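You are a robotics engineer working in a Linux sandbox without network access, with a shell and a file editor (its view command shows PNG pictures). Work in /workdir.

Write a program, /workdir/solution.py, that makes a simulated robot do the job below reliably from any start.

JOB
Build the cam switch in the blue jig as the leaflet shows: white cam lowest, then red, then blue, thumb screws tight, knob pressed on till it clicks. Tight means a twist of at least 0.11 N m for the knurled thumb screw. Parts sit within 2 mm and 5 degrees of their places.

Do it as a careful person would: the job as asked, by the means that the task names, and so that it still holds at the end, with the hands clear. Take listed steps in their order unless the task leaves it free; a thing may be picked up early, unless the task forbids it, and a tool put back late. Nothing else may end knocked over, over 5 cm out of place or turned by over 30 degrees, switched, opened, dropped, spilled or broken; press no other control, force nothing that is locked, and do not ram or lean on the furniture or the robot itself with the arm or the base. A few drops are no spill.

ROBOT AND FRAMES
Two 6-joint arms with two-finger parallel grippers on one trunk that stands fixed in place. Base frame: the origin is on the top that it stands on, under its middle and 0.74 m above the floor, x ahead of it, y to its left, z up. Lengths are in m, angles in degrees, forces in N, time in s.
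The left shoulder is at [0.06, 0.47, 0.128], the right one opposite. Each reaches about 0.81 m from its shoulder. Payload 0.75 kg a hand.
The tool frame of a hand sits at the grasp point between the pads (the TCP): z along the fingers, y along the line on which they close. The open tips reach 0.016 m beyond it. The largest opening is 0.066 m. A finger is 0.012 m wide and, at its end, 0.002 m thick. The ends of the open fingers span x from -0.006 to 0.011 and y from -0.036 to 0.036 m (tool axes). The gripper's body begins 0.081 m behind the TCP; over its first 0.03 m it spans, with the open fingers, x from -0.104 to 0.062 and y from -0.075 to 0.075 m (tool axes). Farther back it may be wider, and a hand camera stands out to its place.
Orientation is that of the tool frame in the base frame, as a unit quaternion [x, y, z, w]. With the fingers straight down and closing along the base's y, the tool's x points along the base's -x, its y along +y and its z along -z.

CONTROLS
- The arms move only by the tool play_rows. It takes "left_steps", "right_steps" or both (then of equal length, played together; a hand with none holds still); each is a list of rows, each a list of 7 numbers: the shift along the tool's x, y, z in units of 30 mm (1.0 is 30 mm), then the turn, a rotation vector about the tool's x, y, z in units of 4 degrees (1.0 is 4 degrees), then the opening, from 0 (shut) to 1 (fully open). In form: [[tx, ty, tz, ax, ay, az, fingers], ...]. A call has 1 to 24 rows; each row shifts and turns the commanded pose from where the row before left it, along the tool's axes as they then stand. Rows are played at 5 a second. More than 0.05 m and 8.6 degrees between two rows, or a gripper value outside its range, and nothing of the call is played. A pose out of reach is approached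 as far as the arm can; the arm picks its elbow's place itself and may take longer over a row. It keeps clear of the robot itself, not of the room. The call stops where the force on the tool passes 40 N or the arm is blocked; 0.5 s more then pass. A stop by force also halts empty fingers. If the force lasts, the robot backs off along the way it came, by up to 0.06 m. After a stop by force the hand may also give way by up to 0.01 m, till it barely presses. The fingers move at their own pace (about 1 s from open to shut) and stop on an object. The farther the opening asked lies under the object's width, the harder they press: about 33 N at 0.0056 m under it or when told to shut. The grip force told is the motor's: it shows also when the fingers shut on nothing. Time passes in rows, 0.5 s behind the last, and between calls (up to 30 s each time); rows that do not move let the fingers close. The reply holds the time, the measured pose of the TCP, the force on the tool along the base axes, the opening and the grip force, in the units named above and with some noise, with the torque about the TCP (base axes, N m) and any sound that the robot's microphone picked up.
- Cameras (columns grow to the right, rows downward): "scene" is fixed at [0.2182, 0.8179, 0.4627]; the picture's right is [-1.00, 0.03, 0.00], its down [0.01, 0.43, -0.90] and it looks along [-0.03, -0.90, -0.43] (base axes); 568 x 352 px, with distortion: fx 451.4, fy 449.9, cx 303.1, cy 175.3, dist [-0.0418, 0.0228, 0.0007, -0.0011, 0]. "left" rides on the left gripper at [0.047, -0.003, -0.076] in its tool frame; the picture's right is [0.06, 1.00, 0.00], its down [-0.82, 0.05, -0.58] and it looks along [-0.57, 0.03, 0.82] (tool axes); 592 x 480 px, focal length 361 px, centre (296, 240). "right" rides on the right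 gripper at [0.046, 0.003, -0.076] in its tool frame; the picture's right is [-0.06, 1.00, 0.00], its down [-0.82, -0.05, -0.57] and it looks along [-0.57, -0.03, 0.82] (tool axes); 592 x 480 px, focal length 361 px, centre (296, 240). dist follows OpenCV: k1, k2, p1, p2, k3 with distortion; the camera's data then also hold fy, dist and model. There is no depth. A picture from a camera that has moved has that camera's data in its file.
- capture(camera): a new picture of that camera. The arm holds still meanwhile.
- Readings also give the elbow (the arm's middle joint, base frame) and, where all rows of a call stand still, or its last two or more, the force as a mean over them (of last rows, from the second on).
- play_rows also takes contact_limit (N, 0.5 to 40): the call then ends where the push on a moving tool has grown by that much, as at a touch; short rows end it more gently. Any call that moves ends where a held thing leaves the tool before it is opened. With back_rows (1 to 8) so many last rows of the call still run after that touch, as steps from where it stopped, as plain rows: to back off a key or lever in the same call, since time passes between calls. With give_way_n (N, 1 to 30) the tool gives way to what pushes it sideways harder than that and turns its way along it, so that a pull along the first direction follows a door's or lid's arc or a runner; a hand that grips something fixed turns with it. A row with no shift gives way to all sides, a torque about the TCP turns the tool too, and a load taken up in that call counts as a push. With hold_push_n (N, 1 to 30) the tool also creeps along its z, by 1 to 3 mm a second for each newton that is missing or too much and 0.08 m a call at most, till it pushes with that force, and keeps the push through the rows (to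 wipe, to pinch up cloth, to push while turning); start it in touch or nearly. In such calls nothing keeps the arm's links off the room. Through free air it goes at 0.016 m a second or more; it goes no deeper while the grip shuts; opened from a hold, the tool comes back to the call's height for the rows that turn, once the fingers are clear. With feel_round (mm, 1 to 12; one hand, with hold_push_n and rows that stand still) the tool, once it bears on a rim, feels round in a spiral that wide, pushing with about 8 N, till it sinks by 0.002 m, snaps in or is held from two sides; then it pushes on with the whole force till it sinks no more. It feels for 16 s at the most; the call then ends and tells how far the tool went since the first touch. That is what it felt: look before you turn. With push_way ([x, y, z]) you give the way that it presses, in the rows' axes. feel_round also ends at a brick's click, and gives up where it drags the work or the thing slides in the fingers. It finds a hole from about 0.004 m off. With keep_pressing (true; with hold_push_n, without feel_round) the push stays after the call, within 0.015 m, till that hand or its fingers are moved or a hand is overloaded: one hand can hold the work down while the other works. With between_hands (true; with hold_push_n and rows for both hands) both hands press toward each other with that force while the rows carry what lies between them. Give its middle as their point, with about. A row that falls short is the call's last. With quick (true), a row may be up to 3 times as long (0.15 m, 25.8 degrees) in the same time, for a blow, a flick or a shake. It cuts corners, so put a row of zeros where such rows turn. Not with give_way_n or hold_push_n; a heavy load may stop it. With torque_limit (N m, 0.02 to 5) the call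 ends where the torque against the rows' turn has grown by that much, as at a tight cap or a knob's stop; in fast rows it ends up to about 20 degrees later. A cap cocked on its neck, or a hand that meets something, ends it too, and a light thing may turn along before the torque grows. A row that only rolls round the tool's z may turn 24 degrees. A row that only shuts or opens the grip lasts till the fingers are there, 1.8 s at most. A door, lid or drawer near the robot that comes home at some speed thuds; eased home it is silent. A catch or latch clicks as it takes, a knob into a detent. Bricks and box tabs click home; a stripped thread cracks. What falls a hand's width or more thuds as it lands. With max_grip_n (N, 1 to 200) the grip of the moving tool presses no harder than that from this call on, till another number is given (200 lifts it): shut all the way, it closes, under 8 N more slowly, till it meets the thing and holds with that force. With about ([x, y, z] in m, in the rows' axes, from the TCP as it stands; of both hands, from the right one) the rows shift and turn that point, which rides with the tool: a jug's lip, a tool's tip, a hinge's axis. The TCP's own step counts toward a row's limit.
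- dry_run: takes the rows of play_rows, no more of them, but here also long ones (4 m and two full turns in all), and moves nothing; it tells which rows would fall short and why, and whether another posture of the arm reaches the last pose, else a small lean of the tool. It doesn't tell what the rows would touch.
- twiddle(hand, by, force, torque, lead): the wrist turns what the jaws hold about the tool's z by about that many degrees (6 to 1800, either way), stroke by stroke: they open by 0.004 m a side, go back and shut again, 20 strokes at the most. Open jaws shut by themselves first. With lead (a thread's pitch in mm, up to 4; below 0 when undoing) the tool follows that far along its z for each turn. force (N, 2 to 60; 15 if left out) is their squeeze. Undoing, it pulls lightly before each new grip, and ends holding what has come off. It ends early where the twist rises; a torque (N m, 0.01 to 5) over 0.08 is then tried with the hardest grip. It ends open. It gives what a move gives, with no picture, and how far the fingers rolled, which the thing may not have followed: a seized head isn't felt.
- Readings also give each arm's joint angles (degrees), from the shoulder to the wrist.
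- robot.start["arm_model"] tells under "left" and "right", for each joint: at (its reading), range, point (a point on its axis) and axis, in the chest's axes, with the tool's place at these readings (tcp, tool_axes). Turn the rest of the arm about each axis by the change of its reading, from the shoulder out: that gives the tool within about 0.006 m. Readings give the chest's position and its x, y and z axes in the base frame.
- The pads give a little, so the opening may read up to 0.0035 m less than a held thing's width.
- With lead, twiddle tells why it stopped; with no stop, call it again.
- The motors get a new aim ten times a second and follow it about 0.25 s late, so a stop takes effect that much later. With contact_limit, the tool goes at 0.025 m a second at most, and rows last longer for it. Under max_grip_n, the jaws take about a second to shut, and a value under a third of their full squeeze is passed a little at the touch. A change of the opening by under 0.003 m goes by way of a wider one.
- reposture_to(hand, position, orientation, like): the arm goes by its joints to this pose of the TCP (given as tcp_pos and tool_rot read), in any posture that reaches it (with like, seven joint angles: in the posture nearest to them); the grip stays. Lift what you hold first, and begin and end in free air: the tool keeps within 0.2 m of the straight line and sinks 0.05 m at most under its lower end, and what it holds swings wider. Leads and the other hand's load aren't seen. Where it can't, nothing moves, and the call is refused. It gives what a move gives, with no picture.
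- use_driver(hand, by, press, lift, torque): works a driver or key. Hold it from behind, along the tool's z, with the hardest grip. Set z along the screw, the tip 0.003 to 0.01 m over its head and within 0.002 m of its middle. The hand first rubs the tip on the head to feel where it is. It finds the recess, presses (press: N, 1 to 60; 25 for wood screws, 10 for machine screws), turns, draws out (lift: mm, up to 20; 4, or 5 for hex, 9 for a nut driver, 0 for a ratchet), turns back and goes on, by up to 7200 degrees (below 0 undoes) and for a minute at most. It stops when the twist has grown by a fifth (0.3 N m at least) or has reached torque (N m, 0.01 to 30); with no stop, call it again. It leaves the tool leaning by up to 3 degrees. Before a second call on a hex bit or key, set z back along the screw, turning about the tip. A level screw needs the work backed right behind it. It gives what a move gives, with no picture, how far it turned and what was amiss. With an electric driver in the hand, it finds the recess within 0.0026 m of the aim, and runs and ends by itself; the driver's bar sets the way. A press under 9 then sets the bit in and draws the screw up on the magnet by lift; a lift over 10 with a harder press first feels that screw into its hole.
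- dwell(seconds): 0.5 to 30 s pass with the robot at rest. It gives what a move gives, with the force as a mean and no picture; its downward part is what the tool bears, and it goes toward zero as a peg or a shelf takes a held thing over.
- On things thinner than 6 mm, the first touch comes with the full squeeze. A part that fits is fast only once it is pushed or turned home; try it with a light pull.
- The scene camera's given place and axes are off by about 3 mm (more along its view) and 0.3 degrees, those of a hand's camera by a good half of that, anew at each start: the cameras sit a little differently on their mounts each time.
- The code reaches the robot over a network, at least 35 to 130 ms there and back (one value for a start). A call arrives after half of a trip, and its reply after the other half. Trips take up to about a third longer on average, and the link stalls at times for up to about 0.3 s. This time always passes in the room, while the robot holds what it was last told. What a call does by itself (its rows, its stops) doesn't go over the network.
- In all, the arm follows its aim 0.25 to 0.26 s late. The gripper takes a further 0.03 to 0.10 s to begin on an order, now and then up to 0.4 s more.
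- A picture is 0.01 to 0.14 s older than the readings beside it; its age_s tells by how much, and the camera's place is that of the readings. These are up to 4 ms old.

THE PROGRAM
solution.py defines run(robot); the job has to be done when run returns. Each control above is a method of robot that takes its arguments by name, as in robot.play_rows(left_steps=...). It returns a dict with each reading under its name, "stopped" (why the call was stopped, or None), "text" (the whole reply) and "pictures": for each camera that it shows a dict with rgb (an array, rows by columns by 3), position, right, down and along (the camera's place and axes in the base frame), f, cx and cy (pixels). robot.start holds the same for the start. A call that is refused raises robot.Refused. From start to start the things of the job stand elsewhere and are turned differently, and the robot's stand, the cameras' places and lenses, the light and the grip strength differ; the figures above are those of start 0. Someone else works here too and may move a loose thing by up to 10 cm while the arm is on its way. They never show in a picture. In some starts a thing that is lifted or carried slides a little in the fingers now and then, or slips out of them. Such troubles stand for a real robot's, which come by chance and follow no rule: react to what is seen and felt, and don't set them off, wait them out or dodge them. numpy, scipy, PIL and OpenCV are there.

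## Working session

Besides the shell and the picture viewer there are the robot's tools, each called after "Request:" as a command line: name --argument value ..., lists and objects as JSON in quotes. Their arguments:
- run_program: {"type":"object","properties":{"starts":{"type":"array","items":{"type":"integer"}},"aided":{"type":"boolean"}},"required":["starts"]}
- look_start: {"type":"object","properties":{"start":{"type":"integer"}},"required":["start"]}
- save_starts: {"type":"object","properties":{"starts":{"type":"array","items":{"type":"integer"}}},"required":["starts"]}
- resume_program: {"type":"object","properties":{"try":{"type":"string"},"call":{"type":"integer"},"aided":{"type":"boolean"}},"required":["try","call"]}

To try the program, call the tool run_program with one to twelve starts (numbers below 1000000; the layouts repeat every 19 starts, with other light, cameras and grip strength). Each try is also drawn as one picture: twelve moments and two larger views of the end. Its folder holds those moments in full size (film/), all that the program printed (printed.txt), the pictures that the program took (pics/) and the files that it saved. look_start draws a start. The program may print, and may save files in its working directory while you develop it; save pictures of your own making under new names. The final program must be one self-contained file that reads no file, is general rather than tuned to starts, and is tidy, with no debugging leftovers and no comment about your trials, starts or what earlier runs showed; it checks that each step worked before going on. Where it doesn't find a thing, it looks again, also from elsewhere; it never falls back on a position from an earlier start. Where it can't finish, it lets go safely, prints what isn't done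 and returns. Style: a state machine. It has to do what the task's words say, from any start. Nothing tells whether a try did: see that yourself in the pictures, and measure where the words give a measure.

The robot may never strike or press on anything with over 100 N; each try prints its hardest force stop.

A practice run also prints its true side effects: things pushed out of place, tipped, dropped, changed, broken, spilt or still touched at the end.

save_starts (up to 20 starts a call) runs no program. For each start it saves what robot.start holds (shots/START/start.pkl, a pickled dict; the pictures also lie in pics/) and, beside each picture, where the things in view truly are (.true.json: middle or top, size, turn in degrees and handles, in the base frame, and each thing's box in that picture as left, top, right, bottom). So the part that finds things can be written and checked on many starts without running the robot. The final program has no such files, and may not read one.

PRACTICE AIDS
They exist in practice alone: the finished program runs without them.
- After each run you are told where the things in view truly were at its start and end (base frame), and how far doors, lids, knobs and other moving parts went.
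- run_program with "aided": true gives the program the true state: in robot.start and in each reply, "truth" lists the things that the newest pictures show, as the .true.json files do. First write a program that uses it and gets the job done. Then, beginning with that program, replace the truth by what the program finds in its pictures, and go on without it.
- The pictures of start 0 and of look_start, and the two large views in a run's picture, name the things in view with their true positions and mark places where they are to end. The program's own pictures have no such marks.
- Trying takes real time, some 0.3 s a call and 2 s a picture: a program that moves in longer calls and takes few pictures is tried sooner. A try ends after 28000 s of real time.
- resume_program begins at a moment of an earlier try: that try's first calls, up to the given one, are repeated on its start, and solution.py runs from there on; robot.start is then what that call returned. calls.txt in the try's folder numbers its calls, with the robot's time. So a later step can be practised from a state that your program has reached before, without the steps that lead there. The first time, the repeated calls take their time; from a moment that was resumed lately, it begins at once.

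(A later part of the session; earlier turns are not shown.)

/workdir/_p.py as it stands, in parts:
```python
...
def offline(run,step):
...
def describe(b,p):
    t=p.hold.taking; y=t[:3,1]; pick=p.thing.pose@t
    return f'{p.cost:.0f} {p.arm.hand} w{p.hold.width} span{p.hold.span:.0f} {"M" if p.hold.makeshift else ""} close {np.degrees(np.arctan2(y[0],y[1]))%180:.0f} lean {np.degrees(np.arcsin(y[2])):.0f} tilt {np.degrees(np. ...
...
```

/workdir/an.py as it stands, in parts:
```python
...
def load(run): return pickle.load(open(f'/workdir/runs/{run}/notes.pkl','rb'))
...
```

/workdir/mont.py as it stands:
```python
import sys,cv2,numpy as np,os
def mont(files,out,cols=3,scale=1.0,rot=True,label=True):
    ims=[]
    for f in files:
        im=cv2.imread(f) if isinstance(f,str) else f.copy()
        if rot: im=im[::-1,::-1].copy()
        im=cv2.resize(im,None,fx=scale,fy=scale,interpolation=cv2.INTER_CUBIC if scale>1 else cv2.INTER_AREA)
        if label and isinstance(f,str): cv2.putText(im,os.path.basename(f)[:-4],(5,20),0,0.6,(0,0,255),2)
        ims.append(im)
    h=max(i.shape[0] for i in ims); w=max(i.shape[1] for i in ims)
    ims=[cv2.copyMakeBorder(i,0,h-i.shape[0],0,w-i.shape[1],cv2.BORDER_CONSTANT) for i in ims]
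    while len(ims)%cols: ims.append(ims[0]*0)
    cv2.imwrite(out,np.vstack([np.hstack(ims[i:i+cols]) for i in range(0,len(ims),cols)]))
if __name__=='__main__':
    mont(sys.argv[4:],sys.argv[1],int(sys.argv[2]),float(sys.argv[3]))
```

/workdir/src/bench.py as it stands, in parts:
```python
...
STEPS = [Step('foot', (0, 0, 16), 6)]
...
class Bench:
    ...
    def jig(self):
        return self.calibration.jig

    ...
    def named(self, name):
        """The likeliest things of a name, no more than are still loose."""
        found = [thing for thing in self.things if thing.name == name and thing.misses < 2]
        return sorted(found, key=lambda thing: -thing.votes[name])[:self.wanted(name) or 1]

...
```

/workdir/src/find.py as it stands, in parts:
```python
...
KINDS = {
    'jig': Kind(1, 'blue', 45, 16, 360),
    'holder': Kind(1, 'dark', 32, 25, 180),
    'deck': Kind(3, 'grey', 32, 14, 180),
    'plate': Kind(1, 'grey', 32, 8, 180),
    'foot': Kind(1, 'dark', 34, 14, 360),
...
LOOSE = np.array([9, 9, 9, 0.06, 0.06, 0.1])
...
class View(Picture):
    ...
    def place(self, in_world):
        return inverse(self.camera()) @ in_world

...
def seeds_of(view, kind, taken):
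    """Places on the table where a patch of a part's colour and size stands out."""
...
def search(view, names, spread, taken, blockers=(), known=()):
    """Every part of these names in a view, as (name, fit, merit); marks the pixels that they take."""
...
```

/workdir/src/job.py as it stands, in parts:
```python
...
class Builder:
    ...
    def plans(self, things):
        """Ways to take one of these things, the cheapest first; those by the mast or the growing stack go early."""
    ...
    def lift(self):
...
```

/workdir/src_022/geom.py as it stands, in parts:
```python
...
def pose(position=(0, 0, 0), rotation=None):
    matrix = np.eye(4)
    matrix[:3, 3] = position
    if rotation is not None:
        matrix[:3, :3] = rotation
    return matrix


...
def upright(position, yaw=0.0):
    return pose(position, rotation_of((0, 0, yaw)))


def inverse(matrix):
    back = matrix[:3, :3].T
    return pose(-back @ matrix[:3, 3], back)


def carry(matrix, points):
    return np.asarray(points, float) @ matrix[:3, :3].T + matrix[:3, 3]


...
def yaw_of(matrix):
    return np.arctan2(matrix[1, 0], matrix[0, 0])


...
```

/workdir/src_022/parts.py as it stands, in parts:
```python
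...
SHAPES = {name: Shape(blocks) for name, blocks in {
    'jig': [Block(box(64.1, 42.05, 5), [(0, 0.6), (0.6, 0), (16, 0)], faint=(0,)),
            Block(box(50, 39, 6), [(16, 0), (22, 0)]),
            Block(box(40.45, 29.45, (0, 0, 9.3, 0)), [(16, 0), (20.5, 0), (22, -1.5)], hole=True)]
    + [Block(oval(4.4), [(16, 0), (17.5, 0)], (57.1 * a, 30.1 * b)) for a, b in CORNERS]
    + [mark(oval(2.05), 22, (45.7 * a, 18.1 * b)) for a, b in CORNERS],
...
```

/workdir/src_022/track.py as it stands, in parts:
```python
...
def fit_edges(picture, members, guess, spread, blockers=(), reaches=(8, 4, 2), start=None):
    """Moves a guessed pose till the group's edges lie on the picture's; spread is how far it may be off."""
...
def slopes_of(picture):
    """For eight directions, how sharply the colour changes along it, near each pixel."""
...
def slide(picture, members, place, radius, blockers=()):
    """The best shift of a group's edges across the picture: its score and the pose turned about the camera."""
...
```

```bash
cd /workdir; export OMP_NUM_THREADS=1; cat > _a.py <<'E'
from an import *
for r in ('023_start38','023_start44','023_start50'):
  N,C=load(r); last=None; print(r)
  S=[n for n in N if n[3]=='stroke']
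  print(C[S[0][2]-1][2]['truth'][-3:])
  for n in S:
    T=C[n[2]-1][2]['truth']; s=' '.join(f"{t['name'].split()[-1][:5]}{[round(1000*x) for x in t['centre']]}{t.get('tilt','')}" for t in T if any(k in t['name'] for k in('foot','plate','housing','screw')))
    if s!=last: print('AB'[n[11]],round(n[12]),s)
    last=s
E
python _a.py | cut -c1-250 | head -120
```

```text
023_start38
[{'name': 'knurled thumb screw', 'centre': [0.089, 0.003, 0.081], 'size': [0.016, 0.016, 0.102], 'yaw': -167.0, 'tilt': 2, 'foot_top_z': [0.03, 0.132]}, {'name': 'bar knob', 'centre': [-0.019, 0.258, 0.014], 'size': [0.025, 0.04, 0.027], 'yaw': 151.0
A 229 foot[110, -20, 31]2 housi[111, -17, 99]2 plate[111, -16, 110]2 screw[49, 121, 54]2 screw[89, 3, 81]2
A 457 foot[110, -20, 31]1 housi[110, -19, 98]1 plate[110, -18, 110]1 screw[49, 121, 54]2 screw[89, 2, 80]1
A 686 foot[110, -20, 31]1 housi[111, -18, 98]1 plate[111, -18, 110]1 screw[49, 121, 54]2 screw[90, 2, 80]1
A 914 foot[110, -20, 31]1 housi[110, -18, 98]1 plate[110, -17, 110]1 screw[49, 121, 54]2 screw[89, 2, 79]1
A 1199 foot[110, -20, 30]1 housi[110, -19, 98]1 plate[109, -18, 109]1 screw[49, 121, 54]2 screw[89, 2, 78]1
B 258 foot[110, -20, 31]0 housi[112, -20, 99]0 plate[112, -19, 110]0 screw[132, -41, 82]0 screw[90, 1, 80]0
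B 515 foot[110, -20, 30]0 housi[111, -20, 98]0 plate[111, -20, 109]0 screw[131, -41, 80]0 screw[89, 1, 78]0
B 772 foot[110, -20, 30]0 housi[111, -20, 98]0 plate[111, -20, 109]0 screw[131, -41, 79]0 screw[89, 1, 78]0
B 1029 foot[110, -20, 31]0 housi[111, -19, 98]0 plate[111, -19, 110]0 screw[131, -41, 79]0 screw[89, 1, 79]0
B 1286 foot[110, -20, 30]0 housi[111, -20, 98]0 plate[110, -20, 109]0 screw[131, -41, 78]0 screw[89, 1, 78]0
B 1544 foot[110, -20, 30]0 housi[110, -20, 98]0 plate[110, -20, 109]0 screw[131, -42, 77]0 screw[89, 1, 78]0
B 1801 foot[110, -20, 30]0 housi[110, -20, 98]0 plate[110, -20, 109]0 screw[131, -41, 77]0 screw[89, 1, 78]0
B 1949 foot[110, -20, 30]0 housi[111, -19, 98]0 plate[110, -19, 109]0 screw[131, -40, 77]0 screw[89, 2, 78]0
B 2009 foot[110, -20, 30]0 housi[111, -19, 97]0 plate[111, -19, 109]0 screw[131, -41, 76]0 screw[89, 1, 78]0
B 2068 foot[110, -20, 30]0 housi[111, -19, 98]0 plate[111, -19, 109]0 screw[131, -41, 76]0 screw[89, 1, 78]0
B 2128 foot[110, -20, 30]0 housi[111, -19, 97]0 plate[111, -19, 109]0 screw[131, -41, 76]0 screw[89, 1, 78]0
B 2187 foot[110, -20, 30]0 housi[111, -19, 98]0 plate[111, -19, 109]1 screw[131, -40, 76]0 screw[89, 2, 78]0
B 2245 foot[110, -20, 30]0 housi[111, -18, 98]0 plate[111, -18, 110]1 screw[131, -40, 76]0 screw[89, 2, 78]0
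B 2304 foot[110, -20, 30]0 housi[111, -19, 98]1 plate[111, -19, 110]2 screw[131, -41, 76]0 screw[89, 1, 78]0
B 2363 foot[110, -21, 32]2 housi[109, -22, 99]3 plate[109, -22, 111]3 screw[130, -43, 77]2 screw[88, -1, 80]2
B 2422 foot[110, -20, 30]0 housi[111, -19, 98]1 plate[111, -19, 109]2 screw[131, -41, 76]0 screw[89, 1, 78]0
B 2480 foot[110, -20, 30]0 housi[111, -19, 98]1 plate[111, -19, 110]2 screw[131, -41, 76]0 screw[89, 1, 78]0
B 2539 foot[110, -20, 30]0 housi[111, -19, 98]1 plate[111, -19, 109]2 screw[131, -41, 76]0 screw[89, 1, 78]0
B 2598 foot[110, -20, 30]0 housi[111, -19, 98]1 plate[111, -19, 110]2 screw[131, -41, 76]0 screw[89, 1, 78]0
B 2715 foot[110, -20, 30]0 housi[111, -19, 98]1 plate[111, -19, 109]2 screw[131, -41, 76]0 screw[89, 1, 78]0
B 2766 foot[110, -21, 32]2 housi[110, -23, 99]3 plate[111, -24, 111]4 screw[131, -44, 76]3 screw[89, -2, 81]2
B 2786 foot[110, -20, 30]0 housi[111, -19, 98]1 plate[111, -20, 109]2 screw[131, -41, 76]0 screw[89, 1, 78]0
A 1428 foot[110, -20, 30]1 housi[111, -20, 98]2 plate[112, -21, 110]2 screw[132, -42, 76]1 screw[90, 0, 78]1
A 1657 foot[110, -20, 30]1 housi[111, -21, 98]2 plate[112, -21, 110]2 screw[131, -42, 76]1 screw[90, 0, 78]1
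A 1885 foot[110, -20, 30]0 housi[111, -20, 98]1 plate[112, -20, 109]1 screw[131, -41, 76]1 screw[90, 1, 77]0
A 1949 foot[110, -20, 30]1 housi[112, -19, 98]1 plate[112, -19, 109]1 screw[131, -41, 76]1 screw[90, 1, 77]1
A 2008 foot[110, -20, 30]0 housi[111, -19, 97]0 plate[111, -19, 109]0 screw[131, -41, 76]0 screw[89, 1, 76]0
A 2067 foot[110, -20, 30]0 housi[111, -19, 98]1 plate[112, -19, 109]1 screw[131, -41, 76]1 screw[90, 1, 77]0
A 2126 foot[110, -20, 31]1 housi[112, -19, 98]1 plate[112, -19, 109]1 screw[131, -41, 76]1 screw[90, 2, 77]1
A 2185 foot[110, -20, 30]0 housi[111, -20, 97]0 plate[111, -20, 109]0 screw[131, -42, 76]0 screw[89, 1, 76]0
A 2245 foot[110, -20, 30]0 housi[110, -20, 97]0 plate[111, -20, 109]0 screw[131, -41, 76]0 screw[89, 1, 76]0
A 2304 foot[110, -20, 30]0 housi[111, -20, 97]0 plate[111, -20, 109]0 screw[131, -41, 76]0 screw[89, 1, 76]0
A 2363 foot[110, -20, 30]0 housi[110, -20, 97]0 plate[111, -20, 109]0 screw[131, -41, 76]0 screw[89, 1, 76]0
A 2422 foot[110, -20, 30]0 housi[111, -20, 97]0 plate[111, -20, 109]0 screw[131, -41, 76]0 screw[89, 1, 76]0
A 2482 foot[110, -20, 30]0 housi[110, -19, 97]0 plate[111, -20, 109]0 screw[131, -41, 76]0 screw[89, 1, 76]0
A 2541 foot[110, -20, 30]0 housi[110, -20, 97]0 plate[111, -20, 109]0 screw[131, -41, 76]0 screw[89, 1, 76]0
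A 2600 foot[110, -20, 30]0 housi[111, -20, 97]0 plate[111, -20, 109]0 screw[131, -42, 76]0 screw[89, 1, 76]0
A 2659 foot[110, -20, 30]0 housi[111, -20, 97]0 plate[111, -20, 109]0 screw[131, -41, 76]0 screw[89, 1, 76]0
A 2718 foot[110, -20, 30]0 housi[110, -19, 97]0 plate[111, -20, 109]0 screw[131, -41, 76]0 screw[89, 1, 76]0
A 2778 foot[110, -20, 30]0 housi[111, -20, 97]0 plate[111, -20, 109]0 screw[131, -41, 76]0 screw[89, 1, 76]0
A 2798 foot[110, -20, 30]0 housi[111, -19, 97]0 plate[111, -19, 109]0 screw[131, -41, 76]0 screw[89, 1, 76]0
B 2925 foot[110, -20, 30]0 housi[110, -19, 98]0 plate[111, -19, 109]0 screw[130, -41, 76]0 screw[89, 1, 76]0
B 2974 foot[110, -20, 30]0 housi[110, -20, 97]0 plate[111, -20, 109]0 screw[131, -41, 76]0 screw[89, 1, 76]0
B 2994 foot[110, -20, 30]0 housi[111, -19, 97]0 plate[111, -20, 109]0 screw[131, -41, 76]0 screw[89, 1, 76]0
B 3014 foot[110, -20, 30]0 housi[111, -19, 97]0 plate[111, -19, 109]0 screw[131, -41, 76]0 screw[89, 1, 76]0
023_start44
[{'name': 'knurled thumb screw', 'centre': [0.089, 0.001, 0.08], 'size': [0.016, 0.016, 0.102], 'yaw': 145.0, 'tilt': 0, 'foot_top_z': [0.029, 0.131]}, {'name': 'bar knob', 'centre': [-0.049, 0.15, 0.014], 'size': [0.025, 0.04, 0.027], 'yaw': 112.0, 
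A 243 foot[110, -20, 30]0 housi[111, -21, 97]0 plate[111, -21, 109]0 screw[49, 121, 54]2 screw[89, 1, 80]0
A 486 foot[110, -20, 30]0 housi[111, -21, 98]0 plate[112, -21, 109]0 screw[49, 121, 54]2 screw[89, 0, 80]0
A 729 foot[110, -21, 30]1 housi[111, -22, 98]1 plate[111, -22, 109]1 screw[49, 121, 54]2 screw[89, 0, 80]1
A 972 foot[110, -20, 30]0 housi[111, -21, 98]0 plate[111, -21, 109]0 screw[49, 121, 54]2 screw[89, 0, 79]0
A 1199 foot[110, -20, 30]1 housi[111, -22, 98]1 plate[111, -22, 109]1 screw[49, 121, 54]2 screw[89, 0, 79]1
B 257 foot[110, -20, 30]1 housi[111, -18, 98]1 plate[110, -18, 109]1 screw[131, -40, 81]1 screw[89, 2, 78]1
B 515 foot[110, -20, 30]0 housi[111, -19, 98]0 plate[111, -19, 109]0 screw[131, -41, 80]0 screw[89, 2, 78]0
B 772 foot[110, -20, 30]0 housi[111, -20, 98]0 plate[111, -19, 109]0 screw[131, -41, 80]1 screw[89, 1, 78]0
B 1028 foot[110, -20, 30]0 housi[111, -19, 98]0 plate[110, -18, 109]0 screw[131, -40, 79]0 screw[89, 2, 78]0
B 1286 foot[110, -20, 31]1 housi[111, -18, 98]1 plate[110, -18, 110]1 screw[131, -40, 79]1 screw[89, 2, 78]1
B 1543 foot[110, -20, 30]0 housi[111, -19, 98]0 plate[111, -18, 109]0 screw[131, -40, 78]1 screw[89, 2, 78]0
B 1800 foot[110, -20, 31]1 housi[111, -18, 98]1 plate[110, -18, 109]1 screw[131, -41, 78]1 screw[89, 2, 78]1
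B 1949 foot[110, -20, 30]0 housi[111, -19, 98]0 plate[111, -18, 109]0 screw[131, -40, 77]0 screw[89, 2, 78]0
B 2009 foot[110, -20, 30]0 housi[111, -19, 98]0 plate[110, -19, 109]0 screw[131, -41, 76]0 screw[89, 1, 78]0
B 2068 foot[110, -20, 30]0 housi[111, -19, 98]0 plate[110, -18, 109]0 screw[131, -41, 76]0 screw[89, 2, 78]0
B 2128 foot[110, -20, 30]0 housi[111, -19, 98]0 plate[110, -19, 109]0 screw[131, -41, 76]0 screw[89, 2, 78]0
B 2187 foot[110, -20, 30]0 housi[111, -19, 97]0 plate[111, -19, 109]1 screw[131, -41, 76]0 screw[89, 1, 78]0
B 2246 foot[110, -20, 30]0 housi[111, -19, 98]1 plate[111, -19, 109]2 screw[131, -41, 76]0 screw[89, 1, 78]0
B 2305 foot[110, -20, 30]0 housi[111, -19, 98]1 plate[111, -19, 110]2 screw[131, -41, 76]0 screw[89, 1, 78]0
B 2363 foot[110, -20, 30]0 housi[111, -19, 98]1 plate[111, -20, 109]2 screw[131, -41, 76]0 screw[89, 1, 78]0
B 2421 foot[110, -20, 30]0 housi[111, -19, 98]1 plate[111, -19, 110]2 screw[131, -41, 76]0 screw[89, 1, 78]0
B 2479 foot[110, -20, 30]0 housi[111, -19, 98]1 plate[111, -19, 109]2 screw[131, -41, 76]0 screw[89, 1, 78]0
B 2656 foot[110, -21, 32]3 housi[111, -23, 99]4 plate[111, -24, 111]5 screw[131, -44, 77]3 screw[89, -2, 81]3
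B 2715 foot[110, -21, 31]2 housi[110, -22, 99]3 plate[110, -23, 111]4 screw[130, -43, 76]2 screw[88, -1, 80]2
B 2775 foot[109, -21, 32]3 housi[108, -23, 100]3 plate[108, -23, 112]4 screw[129, -44, 78]3 screw[87, -2, 81]3
B 2795 foot[110, -20, 31]1 housi[110, -18, 98]1 plate[110, -19, 110]2 screw[130, -40, 77]1 screw[88, 1, 78]1
B 2815 foot[110, -20, 30]0 housi[110, -19, 98]1 plate[110, -19, 110]2 screw[131, -41, 76]0 screw[88, 1, 78]0
A 1442 foot[110, -20, 30]0 housi[111, -20, 98]2 plate[111, -20, 109]2 screw[131, -41, 76]0 screw[89, 1, 78]0
A 1685 foot[110, -20, 30]0 housi[111, -20, 98]1 plate[111, -20, 109]1 screw[131, -41, 76]1 screw[89, 1, 77]0
A 1928 foot[110, -20, 30]0 housi[111, -19, 98]1 plate[112, -19, 109]1 screw[131, -41, 76]1 screw[89, 1, 77]0
A 1987 foot[110, -20, 30]0 housi[111, -19, 98]0 plate[111, -19, 109]0 screw[131, -41, 76]0 screw[89, 2, 76]0
A 2104 foot[110, -20, 30]0 housi[111, -19, 97]0 plate[111, -19, 109]0 screw[131, -41, 76]0 screw[89, 1, 76]0
A 2221 foot[110, -20, 30]0 housi[111, -19, 98]0 plate[111, -19, 109]0 screw[131, -41, 76]0 screw[89, 2, 76]0
A 2280 foot[110, -20, 30]0 housi[111, -19, 97]0 plate[111, -19, 109]0 screw[131, -41, 76]0 screw[89, 1, 76]0
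A 2338 foot[110, -20, 30]1 housi[111, -18, 98]1 plate[111, -18, 109]1 screw[131, -41, 76]1 screw[89, 2, 76]1
A 2397 foot[110, -20, 30]0 housi[111, -19, 98]0 plate[111, -19, 109]0 screw[131, -41, 76]0 screw[89, 2, 76]0
A 2455 foot[110, -20, 30]0 housi[111, -18, 98]0 plate[111, -19, 109]0 screw[131, -41, 76]0 screw[89, 2, 76]0
A 2514 foot[110, -20, 30]0 housi[111, -19, 98]0 plate[111, -19, 109]0 screw[131, -41, 76]0 screw[89, 2, 76]0
A 2573 foot[110, -20, 30]1 housi[111, -18, 98]0 plate[111, -18, 109]0 screw[131, -40, 76]0 screw[89, 2, 76]1
A 2632 foot[110, -20, 30]0 housi[111, -19, 98]0 plate[111, -19, 109]0 screw[131, -41, 76]0 screw[89, 2, 76]0
A 2690 foot[110, -20, 30]0 housi[111, -19, 97]0 plate[111, -19, 109]0 screw[131, -41, 76]0 screw[89, 2, 76]0
A 2749 foot[110, -20, 30]0 housi[111, -19, 98]0 plate[111, -19, 109]0 screw[131, -41, 76]0 screw[89, 2, 76]0
A 2769 foot[110, -20, 30]0 housi[111, -19, 97]0 plate[111, -19, 109]0 screw[131, -41, 76]0 screw[89, 1, 76]0
B 2932 foot[110, -20, 30]0 housi[111, -19, 97]0 plate[111, -19, 109]0 screw[131, -41, 76]0 screw[89, 2, 76]0
B 2990 foot[110, -20, 30]0 housi[111, -19, 97]0 plate[111, -19, 109]0 screw[131, -41, 76]0 screw[89, 1, 76]0
B 3030 foot[110, -20, 30]0 housi[110, -19, 97]0 plate[111, -19, 109]0 screw[131, -40, 76]0 screw[89, 1, 76]0
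023_start50
[{'name': 'knurled thumb screw', 'centre': [0.211, -0.002, 0.081], 'size': [0.016, 0.016, 0.102], 'yaw': 44.0, 'tilt': 1, 'foot_top_z': [0.03, 0.131]}, {'name': 'bar knob', 'centre': [0.336, -0.163, 0.014], 'size': [0.025, 0.04, 0.027], 'yaw': -92.0,
A 257 foot[190, 19, 30]1 housi[190, 18, 98]1 plate[191, 18, 109]1 screw[251, -121, 54]2 screw[211, -2, 81]1
A 515 foot[190, 20, 30]0 housi[190, 20, 98]0 plate[190, 19, 109]0 screw[251, -121, 54]2 screw[211, -2, 80]0
A 772 foot[190, 19, 31]1 housi[190, 17, 98]1 plate[190, 17, 110]1 screw[251, -121, 54]2 screw[211, -3, 79]1
A 1029 foot[190, 19, 30]1 housi[190, 19, 98]1 plate[190, 19, 109]1 screw[251, -121, 54]2 screw[211, -2, 79]1
A 1199 foot[190, 19, 31]1 housi[190, 18, 98]1 plate[190, 18, 110]1 screw[251, -121, 54]2 screw[211, -3, 78]1
B 257 foot[190, 20, 30]0 housi[190, 19, 97]0 plate[190, 19, 109]0 screw[169, 41, 80]0 screw[211, -1, 78]0
B 514 foot[190, 20, 30]1 housi[190, 18, 98]1 plate[191, 18, 109]1 screw[169, 40, 80]1 screw[211, -2, 78]1
B 772 foot[190, 20, 30]0 housi[190, 19, 98]0 plate[190, 19, 109]0 screw[169, 41, 79]0 screw[211, -1, 78]0
B 1029 foot[190, 20, 30]0 housi[190, 19, 97]0 plate[190, 19, 109]0 screw[169, 41, 79]0 screw[211, -1, 78]0
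B 1287 foot[190, 20, 30]0 housi[190, 19, 97]0 plate[190, 19, 109]0 screw[169, 41, 78]0 screw[211, -1, 78]0
B 1544 foot[190, 20, 30]1 housi[191, 18, 98]1 plate[191, 18, 109]1 screw[169, 41, 78]1 screw[211, -1, 78]1
B 1801 foot[190, 20, 30]0 housi[190, 19, 97]0 plate[190, 19, 109]0 screw[169, 41, 77]0 screw[211, -1, 78]0
B 1950 foot[190, 20, 30]0 housi[191, 19, 98]0 plate[191, 19, 109]0 screw[170, 41, 77]0 screw[211, -1, 78]0
B 2069 foot[190, 20, 30]0 housi[190, 19, 98]0 plate[190, 19, 109]0 screw[169, 41, 76]0 screw[211, -1, 78]0
B 2129 foot[190, 20, 30]0 housi[190, 19, 98]0 plate[190, 19, 109]0 screw[169, 42, 76]0 screw[211, -1, 78]0
B 2188 foot[190, 20, 30]0 housi[190, 19, 98]0 plate[190, 19, 109]1 screw[169, 41, 76]0 screw[211, -1, 78]0
B 2247 foot[190, 20, 30]0 housi[190, 19, 98]1 plate[189, 19, 110]2 screw[169, 41, 76]0 screw[211, -1, 78]0
B 2480 foot[190, 20, 30]0 housi[190, 19, 98]1 plate[189, 19, 110]2 screw[169, 41, 76]0 screw[211, -2, 78]0
```

```bash
cd /workdir; export OMP_NUM_THREADS=1; cat runs/023_start41/calls.txt | tr '\n' ';' | cut -c1-1500; echo; ls runs/023_start41/pics | tr '\n' ' '; cat runs/023_start41/pics/000_left.json; echo; free -m; dmesg 2>/dev/null | tail -5; cat /sys/fs/cgroup/memory.events 2>/dev/null; cat /sys/fs/cgroup/memory.max 2>/dev/null
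```

```text
1 3.2 s reposture_to;2 5.8 s play_rows;3 6.7 s reposture_to;4 9.0 s play_rows;5 10.0 s play_rows;6 10.2 s capture;7 12.1 s play_rows;8 12.2 s capture;9 14.5 s play_rows;10 14.6 s capture;11 16.7 s play_rows;12 16.9 s capture;13 19.4 s play_rows;14 19.5 s capture;15 20.6 s play_rows;16 20.8 s capture;17 22.6 s play_rows;18 22.8 s capture;19 24.7 s play_rows;20 24.9 s capture;21 26.6 s play_rows;22 26.8 s capture;23 29.2 s play_rows;24 29.4 s capture;25 44.9 s play_rows;26 45.1 s dry_run;27 48.0 s play_rows;28 48.8 s play_rows;29 49.0 s dry_run;30 51.8 s play_rows;31 52.1 s dry_run;32 56.9 s play_rows;33 57.1 s capture;34 57.9 s dry_run;35 60.5 s play_rows;36 60.7 s capture;37 61.5 s dry_run;38 64.9 s play_rows;39 65.1 s capture;40 66.6 s play_rows;41 66.8 s dry_run;42 71.5 s play_rows;43 71.7 s dry_run;44 77.0 s play_rows;45 77.1 s capture;46 78.2 s dry_run;47 80.9 s play_rows;48 81.0 s capture;49 82.8 s play_rows;50 83.0 s dry_run;51 88.3 s play_rows;

000_left.json 000_left.png 000_right.json 000_right.png 000_scene.json 000_scene.png 007_left.json 007_left.png 010_left.json 010_left.png 012_left.json 012_left.png 014_left.json 014_left.png 017_left.json 017_left.png 019_right.json 019_right.png 021_right.json 021_right.png 024_right.json 024_right.png 026_right.json 026_right.png 028_right.json 028_right.png 040_left.json 040_left.png 043_left.json 043_left.png 047_left.json 047_left.png 055_right.json 055_right.png 058_right.json 058_right.png {"position": [0.2425, -0.014, 0.2896], "right": [-0.0549, 0.9984, 0.0158], "down": [0.8212, 0.0361, 0.5695], "along": [0.568, 0.0442, -0.8219], "f": 360.9, "cx": 296.0, "cy": 240.0, "age_s": 0.045}
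               total        used        free      shared  buff/cache   available
Mem:            3987         357        3503          13         358        3629
Swap:              0           0           0
```

```bash
cd /workdir; export OMP_NUM_THREADS=1; python an.py 023_start54 8-9 | cut -c1-300; python - <<'E'
from _p import *
b,N,C=offline('023_start54',9)
print(b.bench.jig[:2,3],[(t.name,t.pose[:2,3].round().tolist(),round(np.degrees(yaw_of(t.pose))),{k:round(v) for k,v in t.votes.items()}) for t in b.bench.things])
print([c[0] for c in C[330:]])
for k,p in zip(range(5),b.plans(b.bench.named('deck'))): print('  ',describe(b,p))
E
```

```text
[8 choose t413 c302] cost 108.1 left red cam at [305. 118.] tilt 0 w7 o19.0
[8 approach t413 c304]
[8 grasp t419 c307] s0.2@14 s0.2@14 sink31.9>31.6F1 grip 5.8 23.3 [ 0.7  0.   0.2  0.3 -0.2 -0.1]
[8 lift t426 c311] #313held 0.75/69[-0.6  0.1  0.4  0.  -0.1 -0.5]
[8 bring t428 c313] #316held 0.72/71[ 0.1 -0.   0.1  0.  -0.  -0.2] #316stack 0.65/985
[8 align t433 c317] #318held 0.68/73[ 0.2 -0.1  0.2  0.  -0.1 -0.1] #318stack 0.67/935 s0.9@6 s0.9@6 s0.7 s0.6 s0.2 #322held 0.72/74[ 0.2 -0.1  0.2  0.  -0.2 -0.1] #322stack 0.67/932 s0.2@7 s0.2@7
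[8 insert t436 c322] sink67.4>68.6F3 sink63.8>62.7F3 sink60.1>59.3F5 sink52.9>53.6F10 inserted -1.8 0
[8 release t441 c326]
[8 check t446 c331] #332stack 0.68/1978 #332placed 0.70/105[-0.5 -0.1 -2.1  0.2 -1.8 -0.6]
[9 choose t446 c332]
[9 seek t446 c332]
[9 choose t458 c338]
[9 give_up t458 c338]
[9 finish t458 c338]
[110.2 -19.5] [('star wheel', [259.0, 305.0], 80, {'star wheel': 287}), ('blue cam', [320.0, 216.0], 162, {'blue cam': 199}), ('bridge', [297.0, 45.0], 69, {'bridge': 310}), ('holder', [50.0, 144.0], 90, {'holder': 770}), ('bridge', [139.0, 181.0], 81, {'bridge': 207}), ('dial ring', [177.0, 320.0], 145, {'dial ring': 331}), ('knob', [19.0, 285.0], 128, {'knob': 147}), ('housing', [288.0, -266.0], 96, {'housing': 766}), ('deck', [136.0, -292.0], 86, {'deck': 628}), ('plate', [46.0, -299.0], 56, {'plate': 308}), ('plate', [143.0, -312.0], 84, {'plate': 54}), ('screw', [50.0, 168.0], 90, {'screw': 1}), ('screw', [50.0, 120.0], 90, {'screw': 1})]
['play_rows', 'capture', 'play_rows', 'dry_run', 'play_rows', 'dry_run', 'play_rows', 'capture', 'play_rows', 'dry_run', 'play_rows']
```

Request:
save_starts --starts '[41]'

```text
shots/41: start.pkl, pics/000_scene.true.json, pics/000_right.true.json, pics/000_left.true.json
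```

```bash
cd /workdir; export OMP_NUM_THREADS=1; for s in 38:14 55:14 46:15 47:15; do python an.py 023_start${s%:*} ${s#*:} | cut -c1-260 | head -12; done; cat > _a.py <<'E'
from an import *
for r,k,nm in (('023_start38',14,'star'),('023_start55',14,'star'),('023_start46',15,'plate'),('023_start47',15,'plate')):
  N,C=load(r); S=[n for n in N if n[3]=='state' and n[1]==k]; last=None
  for i in range(S[0][2],S[-1][2]):
    R=C[i][2] or {}; T=[t for t in R.get('truth',[]) if nm in t['name']]
    s=[(t['centre'],t['yaw'],t['tilt']) for t in T]
    if s!=last and T and i<S[0][2]+32: print(r[4:],i,C[i][0],s,R.get('heard'),R.get('left_tcp_pos') if 'left_steps' in C[i][1] else R.get('right_tcp_pos'))
    last=s
E
python _a.py | cut -c1-200
```

```text
[14 choose t677 c508] cost 110.2 left star wheel at [299. 259.] tilt 0 w7 o19.0
[14 approach t686 c513]
[14 choose t697 c517] cost 104.1 left star wheel at [299. 262.] tilt 0 w7 o19.0
[14 approach t697 c519]
[14 grasp t707 c522] s1.1@16 s1.1@16 sink51.1>52.1F1 grip 6.0 32.4 [-0.6 -1.3 -1.  -0.2 -0.  -0. ]
[14 lift t714 c526] #528held 0.80/158[-0.3 -0.2  0.3 -0.   0.  -0. ]
[14 bring t716 c528] stopped stopped in row 9 (left hand): the held thing left the tool; the commanded pose is now the measured one []
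[14 mend t718 c530]
[14 choose t721 c532]
[14 seek t721 c532]
[14 choose t724 c536] cost 104.5 left star wheel at [284. 211.] tilt 0 w7 o19.0

[14 choose t758 c541] cost 102.1 left star wheel at [233. 270.] tilt 0 w7 o19.0
[14 approach t766 c546]
[14 grasp t770 c549] s0.8@15 s0.8@15 sink50.7>51.5F2 grip 6.1 33.2 [ 2.4 -0.7 -0.7 -0.4 -0.7  0.4]
[14 lift t777 c553] #555held 0.77/189[-0.2 -0.4  0.1 -0.5  0.   0.2]
[14 bring t778 c555] stopped stopped in row 13 (left hand): the held thing left the tool; the commanded pose is now the measured one []
[14 mend t782 c557]
[14 choose t785 c559]
[14 seek t785 c559]
[14 choose t788 c563] cost 105.2 left star wheel at [221. 119.] tilt 0 w7 o19.0
[14 approach t788 c565]
[14 grasp t794 c568] s0.6@16 s0.6@16 sink50.6>51.1F2 grip 6.2 32.8 [-1.1 -0.3 -0.5 -0.1  0.3  0.3]

[15 choose t672 c518] cost 100.0 right plate at [ -18. -285.] tilt 0 w58 o66.0
[15 approach t680 c523]
[15 grasp t685 c526] s1.2@12 s0.5 s0.5@12 sink20.0>21.7F5 sink18.3>19.5F6 grip 57.1 33.0 [-2.2  0.1  0.6 -0.5  0.3  0.2]
[15 lift t702 c532] #534held 0.76/442[ 0.8  0.1  0.5 -0.3 -0.1  0.1]
[15 bring t704 c534] stopped stopped in row 11 (right hand): the held thing left the tool; the commanded pose is now the measured one []
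[15 mend t707 c536]
[15 choose t710 c538]
[15 seek t710 c538]
[15 choose t712 c542] cost 104.9 right plate at [  11. -137.] tilt 0 w58 o66.0
[15 approach t712 c544]
[15 grasp t724 c547] s0.7@12 s0.7@12 sink20.7>21.3F4 grip 57.5 32.6 [ 0.   0.6 -0.6 -0.2  0.4  0.1]

[15 choose t744 c544] cost 100.2 right plate at [   6. -268.] tilt 0 w58 o66.0
[15 approach t752 c549]
[15 grasp t757 c552] s0.5@19 s0.5@19 sink18.9>19.7F3 grip 57.3 32.9 [-0.1 -0.5 -0.8 -0.1 -0.1 -0.3]
[15 lift t770 c556] stopped stopped in row 5 (right hand): the held thing left the tool; the commanded pose is now the measured one []
[15 mend t773 c557]
[15 choose t775 c559]
[15 seek t775 c559]
[15 choose t779 c563] cost 100.3 right plate at [   5. -267.] tilt 0 w58 o66.0
[15 approach t779 c565]
[15 grasp t790 c568] s0.5@18 s0.5@18 sink19.1>19.3F3 grip 57.3 32.7 [ 0.1  0.3 -0.2 -0.1  0.3 -0.2]
[15 lift t802 c572] #574held 0.82/441[-0.4  0.1 -0.1 -0.1 -0.  -0.2]
start38 508 play_rows [([0.295, 0.268, 0.02], 87.0, 0)] None [0.1097, -0.0569, 0.1738]
start38 525 play_rows [([0.294, 0.268, 0.02], 87.0, 0)] None [0.299, 0.2695, 0.0496]
start38 526 play_rows [([0.292, 0.269, 0.045], 87.0, 0)] None [0.2976, 0.2716, 0.0747]
start38 529 play_rows [([0.282, 0.215, 0.02], 88.0, 0)] None [0.2666, 0.1454, 0.0695]
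start55 541 play_rows [([0.236, 0.272, 0.02], 140.0, 0)] None [0.114, -0.0549, 0.1707]
start55 553 play_rows [([0.238, 0.271, 0.047], 141.0, 1)] None [0.2444, 0.2659, 0.0763]
start55 555 dry_run [([0.238, 0.271, 0.048], 140.0, 1)] None None
start55 556 play_rows [([0.223, 0.118, 0.02], 127.0, 0)] None [0.1963, 0.0656, 0.1445]
start55 572 play_rows [([0.223, 0.117, 0.045], 127.0, 0)] None [0.225, 0.1096, 0.0737]
start46 518 play_rows [([-0.022, -0.282, 0.007], 82.0, 0)] None [0.109, 0.0175, 0.1899]
start46 531 play_rows [([-0.021, -0.283, 0.007], 82.0, 0)] None [-0.0178, -0.2829, 0.0206]
start46 532 play_rows [([-0.02, -0.282, 0.034], 82.0, 1)] None [-0.0177, -0.2828, 0.0472]
start46 534 dry_run [([-0.021, -0.282, 0.034], 82.0, 1)] None None
start46 535 play_rows [([0.004, -0.135, 0.007], 55.0, 0)] None [0.0222, -0.1262, 0.128]
start47 544 play_rows [([0.005, -0.273, 0.007], 95.0, 0)] None [0.1032, 0.0195, 0.1946]
start47 555 play_rows [([0.004, -0.273, 0.007], 95.0, 0)] None [-0.0013, -0.2723, 0.0206]
start47 556 play_rows [([0.007, -0.269, 0.007], 97.0, 0)] None [-0.0027, -0.2702, 0.0475]
start47 571 play_rows [([0.007, -0.268, 0.007], 97.0, 0)] None [0.0011, -0.2681, 0.0203]
start47 572 play_rows [([0.007, -0.269, 0.032], 98.0, 0)] None [0.0003, -0.2682, 0.0454]
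start47 574 dry_run [([0.007, -0.268, 0.032], 98.0, 0)] None None
start47 575 play_rows [([0.112, -0.02, 0.156], 90.0, 1)] None [0.1072, -0.0178, 0.1702]
```

```bash
cd /workdir; export OMP_NUM_THREADS=1; cat > _a.py <<'E'
import tracemalloc; tracemalloc.start()
s=open('_r.py').read(); exec(s[:s.index("V=[mk")])
def pk(t): print(t,[x>>20 for x in tracemalloc.get_traced_memory()]); tracemalloc.reset_peak(); rss(t)
pk('start'); v=mk(F[2]); pk('view'); slopes_of(v); pk('slopes'); s=seeds_of(v,KINDS['jig'],np.zeros_like(v.free)); pk('seeds')
g=[v.place(upright((*s[0],0),t)) for t in np.radians(np.arange(0,360,10))]
slide(v,[(SHAPES['jig'],I)],g[0],50); pk('slide'); fit_edges(v,[(SHAPES['jig'],I)],g[0],LOOSE); pk('fit'); search(v,['jig'],LOOSE,np.zeros_like(v.free)); pk('search')
for f in F[:6]: v=mk(f); search(v,['jig'],LOOSE,np.zeros_like(v.free)); pk('search')
print({k:(a.dtype,a.nbytes>>10) for k,a in vars(v).items() if isinstance(a,np.ndarray)})
E
python _a.py
```

```text
import 107 MB 2.1 s 417472
builder 188 MB 2.9 s 496684
start [49, 95]
start 188 MB 2.9 s 496684
view [56, 69]
view 188 MB 3.0 s 496684
slopes [52, 100]
slopes 196 MB 3.0 s 502504
seeds [52, 61]
seeds 196 MB 3.1 s 502504
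slide [52, 53]
slide 196 MB 3.1 s 502504
fit [52, 58]
fit 196 MB 3.2 s 626728
search [52, 61]
search 196 MB 4.6 s 626728
search [60, 73]
search 196 MB 4.7 s 626728
search [60, 80]
search 196 MB 4.9 s 626728
search [52, 104]
search 205 MB 6.7 s 626728
search [52, 104]
search 205 MB 7.8 s 626728
search [52, 104]
search 208 MB 9.1 s 626728
search [60, 73]
search 208 MB 9.2 s 626728
{'rgb': (dtype('uint8'), 832), 'tone': (dtype('float32'), 3330), 'centre': (dtype('float64'), 0), 'size': (dtype('int64'), 0), 'told': (dtype('float64'), 0), 'free': (dtype('bool'), 277), 'joints': (dtype('float64'), 0), 'mount': (dtype('float64'), 0)}
```

```bash
cd /workdir; export OMP_NUM_THREADS=1; cat > _a.py <<'E'
from an import *
# true slides from truth: part centre in the told tool frame, through lift..align
key={'foot':'foot','deck':'deck','bridge':'bridge','white cam':'white cam','red cam':'red cam','blue cam':'blue cam','housing':'housing','star wheel':'star','plate':'plate','screw':'screw','dial ring':'dial','knob':'knob'}
for r in sorted(glob.glob('runs/02[0123]_start*/notes.pkl'))+sorted(glob.glob('runs/018_start*/notes.pkl')):
  r=r.split('/')[1]; N,C=load(r); S=[n for n in N if n[3]=='state']; out=[]
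  if not any(c[2] and 'truth' in c[2] for c in C): continue
  for j,s in enumerate(S):
    if s[0]!='lift': continue
    name=STEPS[s[1]].name; end=[n for n in S[j+1:] if n[0] not in('bring','align')][0]
    hand=[h for h in('left','right') if h+'_steps' in C[s[2]-1][1]][0]; L=[]
    for i in range(s[2]-1,end[2]):
        R=C[i][2]
        if not R or hand+'_tcp_pos' not in R or 'truth' not in R: continue
        T=pose(1000*np.array(R[hand+'_tcp_pos']),Rotation.from_quat(R[hand+'_tool_rot']).as_matrix())
        c=[carry(inverse(T),1000*np.array(t['centre'])) for t in R['truth'] if key[name] in t['name']]
        c=[p for p in c if np.linalg.norm(p)<(75 if name=='screw' else 45)]
        if c: L.append((i,min(c,key=np.linalg.norm)))
    if len(L)>1:
        d=np.array([b[1]-a[1] for a,b in zip(L,L[1:])]); k=np.argmax(np.abs(d[:,2]))
        if abs(d[k,2])>2.4: out.append(f'{s[1]}{name[:5]}:{d[k,2]:.0f}@{[n for n in S if n[2]<=L[k+1][0]][-1][0][:2]}')
    if end[0]=='mend' and any(n[3]=='stopped' and s[2]<=n[2]<=end[2] and 'held' in str(n[4]) for n in N): out.append(f'{s[1]}{name[:5]}:DROP')
  print(r,S[-1][1],*out)
E
python _a.py
```

```text
Traceback (most recent call last):
  File "/workdir/_a.py", line 5, in <module>
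    r=r.split('/')[1]; N,C=load(r); S=[n for n in N if n[3]=='state']; out=[]
                           ~~~~^^^
  File "/workdir/an.py", line 11, in load
    def load(run): return pickle.load(open(f'/workdir/runs/{run}/notes.pkl','rb'))
                          ~~~~~~~~~~~^^^^^^^^^^^^^^^^^^^^^^^^^^^^^^^^^^^^^^^^^^^^^
EOFError: Ran out of input
```

```bash
cd /workdir; export OMP_NUM_THREADS=1; find runs -name notes.pkl -size 0 -delete; python _a.py
```

```text
Traceback (most recent call last):
  File "/workdir/_a.py", line 5, in <module>
    r=r.split('/')[1]; N,C=load(r); S=[n for n in N if n[3]=='state']; out=[]
                           ~~~~^^^
  File "/workdir/an.py", line 11, in load
    def load(run): return pickle.load(open(f'/workdir/runs/{run}/notes.pkl','rb'))
                          ~~~~~~~~~~~^^^^^^^^^^^^^^^^^^^^^^^^^^^^^^^^^^^^^^^^^^^^^
EOFError: Ran out of input
```

```bash
cd /workdir; export OMP_NUM_THREADS=1; for f in runs/*/notes.pkl; do python -c "import pickle,sys; pickle.load(open('$f','rb'))" 2>/dev/null || { echo bad $f; mv $f $f.bad; }; done; python _a.py
```

```text
bad runs/020_start10/notes.pkl
bad runs/020_start13/notes.pkl
bad runs/020_start4/notes.pkl
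bad runs/020_start9/notes.pkl
021_start0 20 14star :-3@br
021_start10 20
021_start12 17
021_start14 20
021_start18 20 11bridg:6@br
021_start3 20 6bridg:-2@br 18dial :-3@br 19knob:-4@br
021_start9 20 11bridg:3@br
022_start20 20 1deck:-4@br 9deck:-3@br 13housi:-5@br
022_start21 20 0foot:3@br 1deck:3@br 2bridg:3@br 13housi:5@br
022_start23 20
022_start24 20
022_start25 16 1deck:-2@br 9deck:-3@br 13housi:-4@br
022_start26 20
022_start27 20 11bridg:3@br 13housi:3@br
022_start30 20
022_start32 20 9deck:-6@br
022_start34 20
022_start35 20
022_start36 11 2bridg:16@li 2bridg:DROP
023_start38 20 3bridg:-3@br 7bridg:-3@br 14star :DROP 18dial :-3@br
023_start42 20
023_start44 20 1deck:-3@br 9deck:-3@br 13housi:-4@br
023_start46 20 15plate:DROP
023_start47 20 1deck:5@br 12blue :3@br 15plate:27@li 15plate:DROP 18dial :3@br
023_start49 20
023_start50 20 14star :3@br
023_start52 20 9deck:6@br 15plate:4@br 19knob:3@br
023_start53 20
023_start54 9
023_start55 20 0foot:5@br 5deck:6@br 14star :DROP
```

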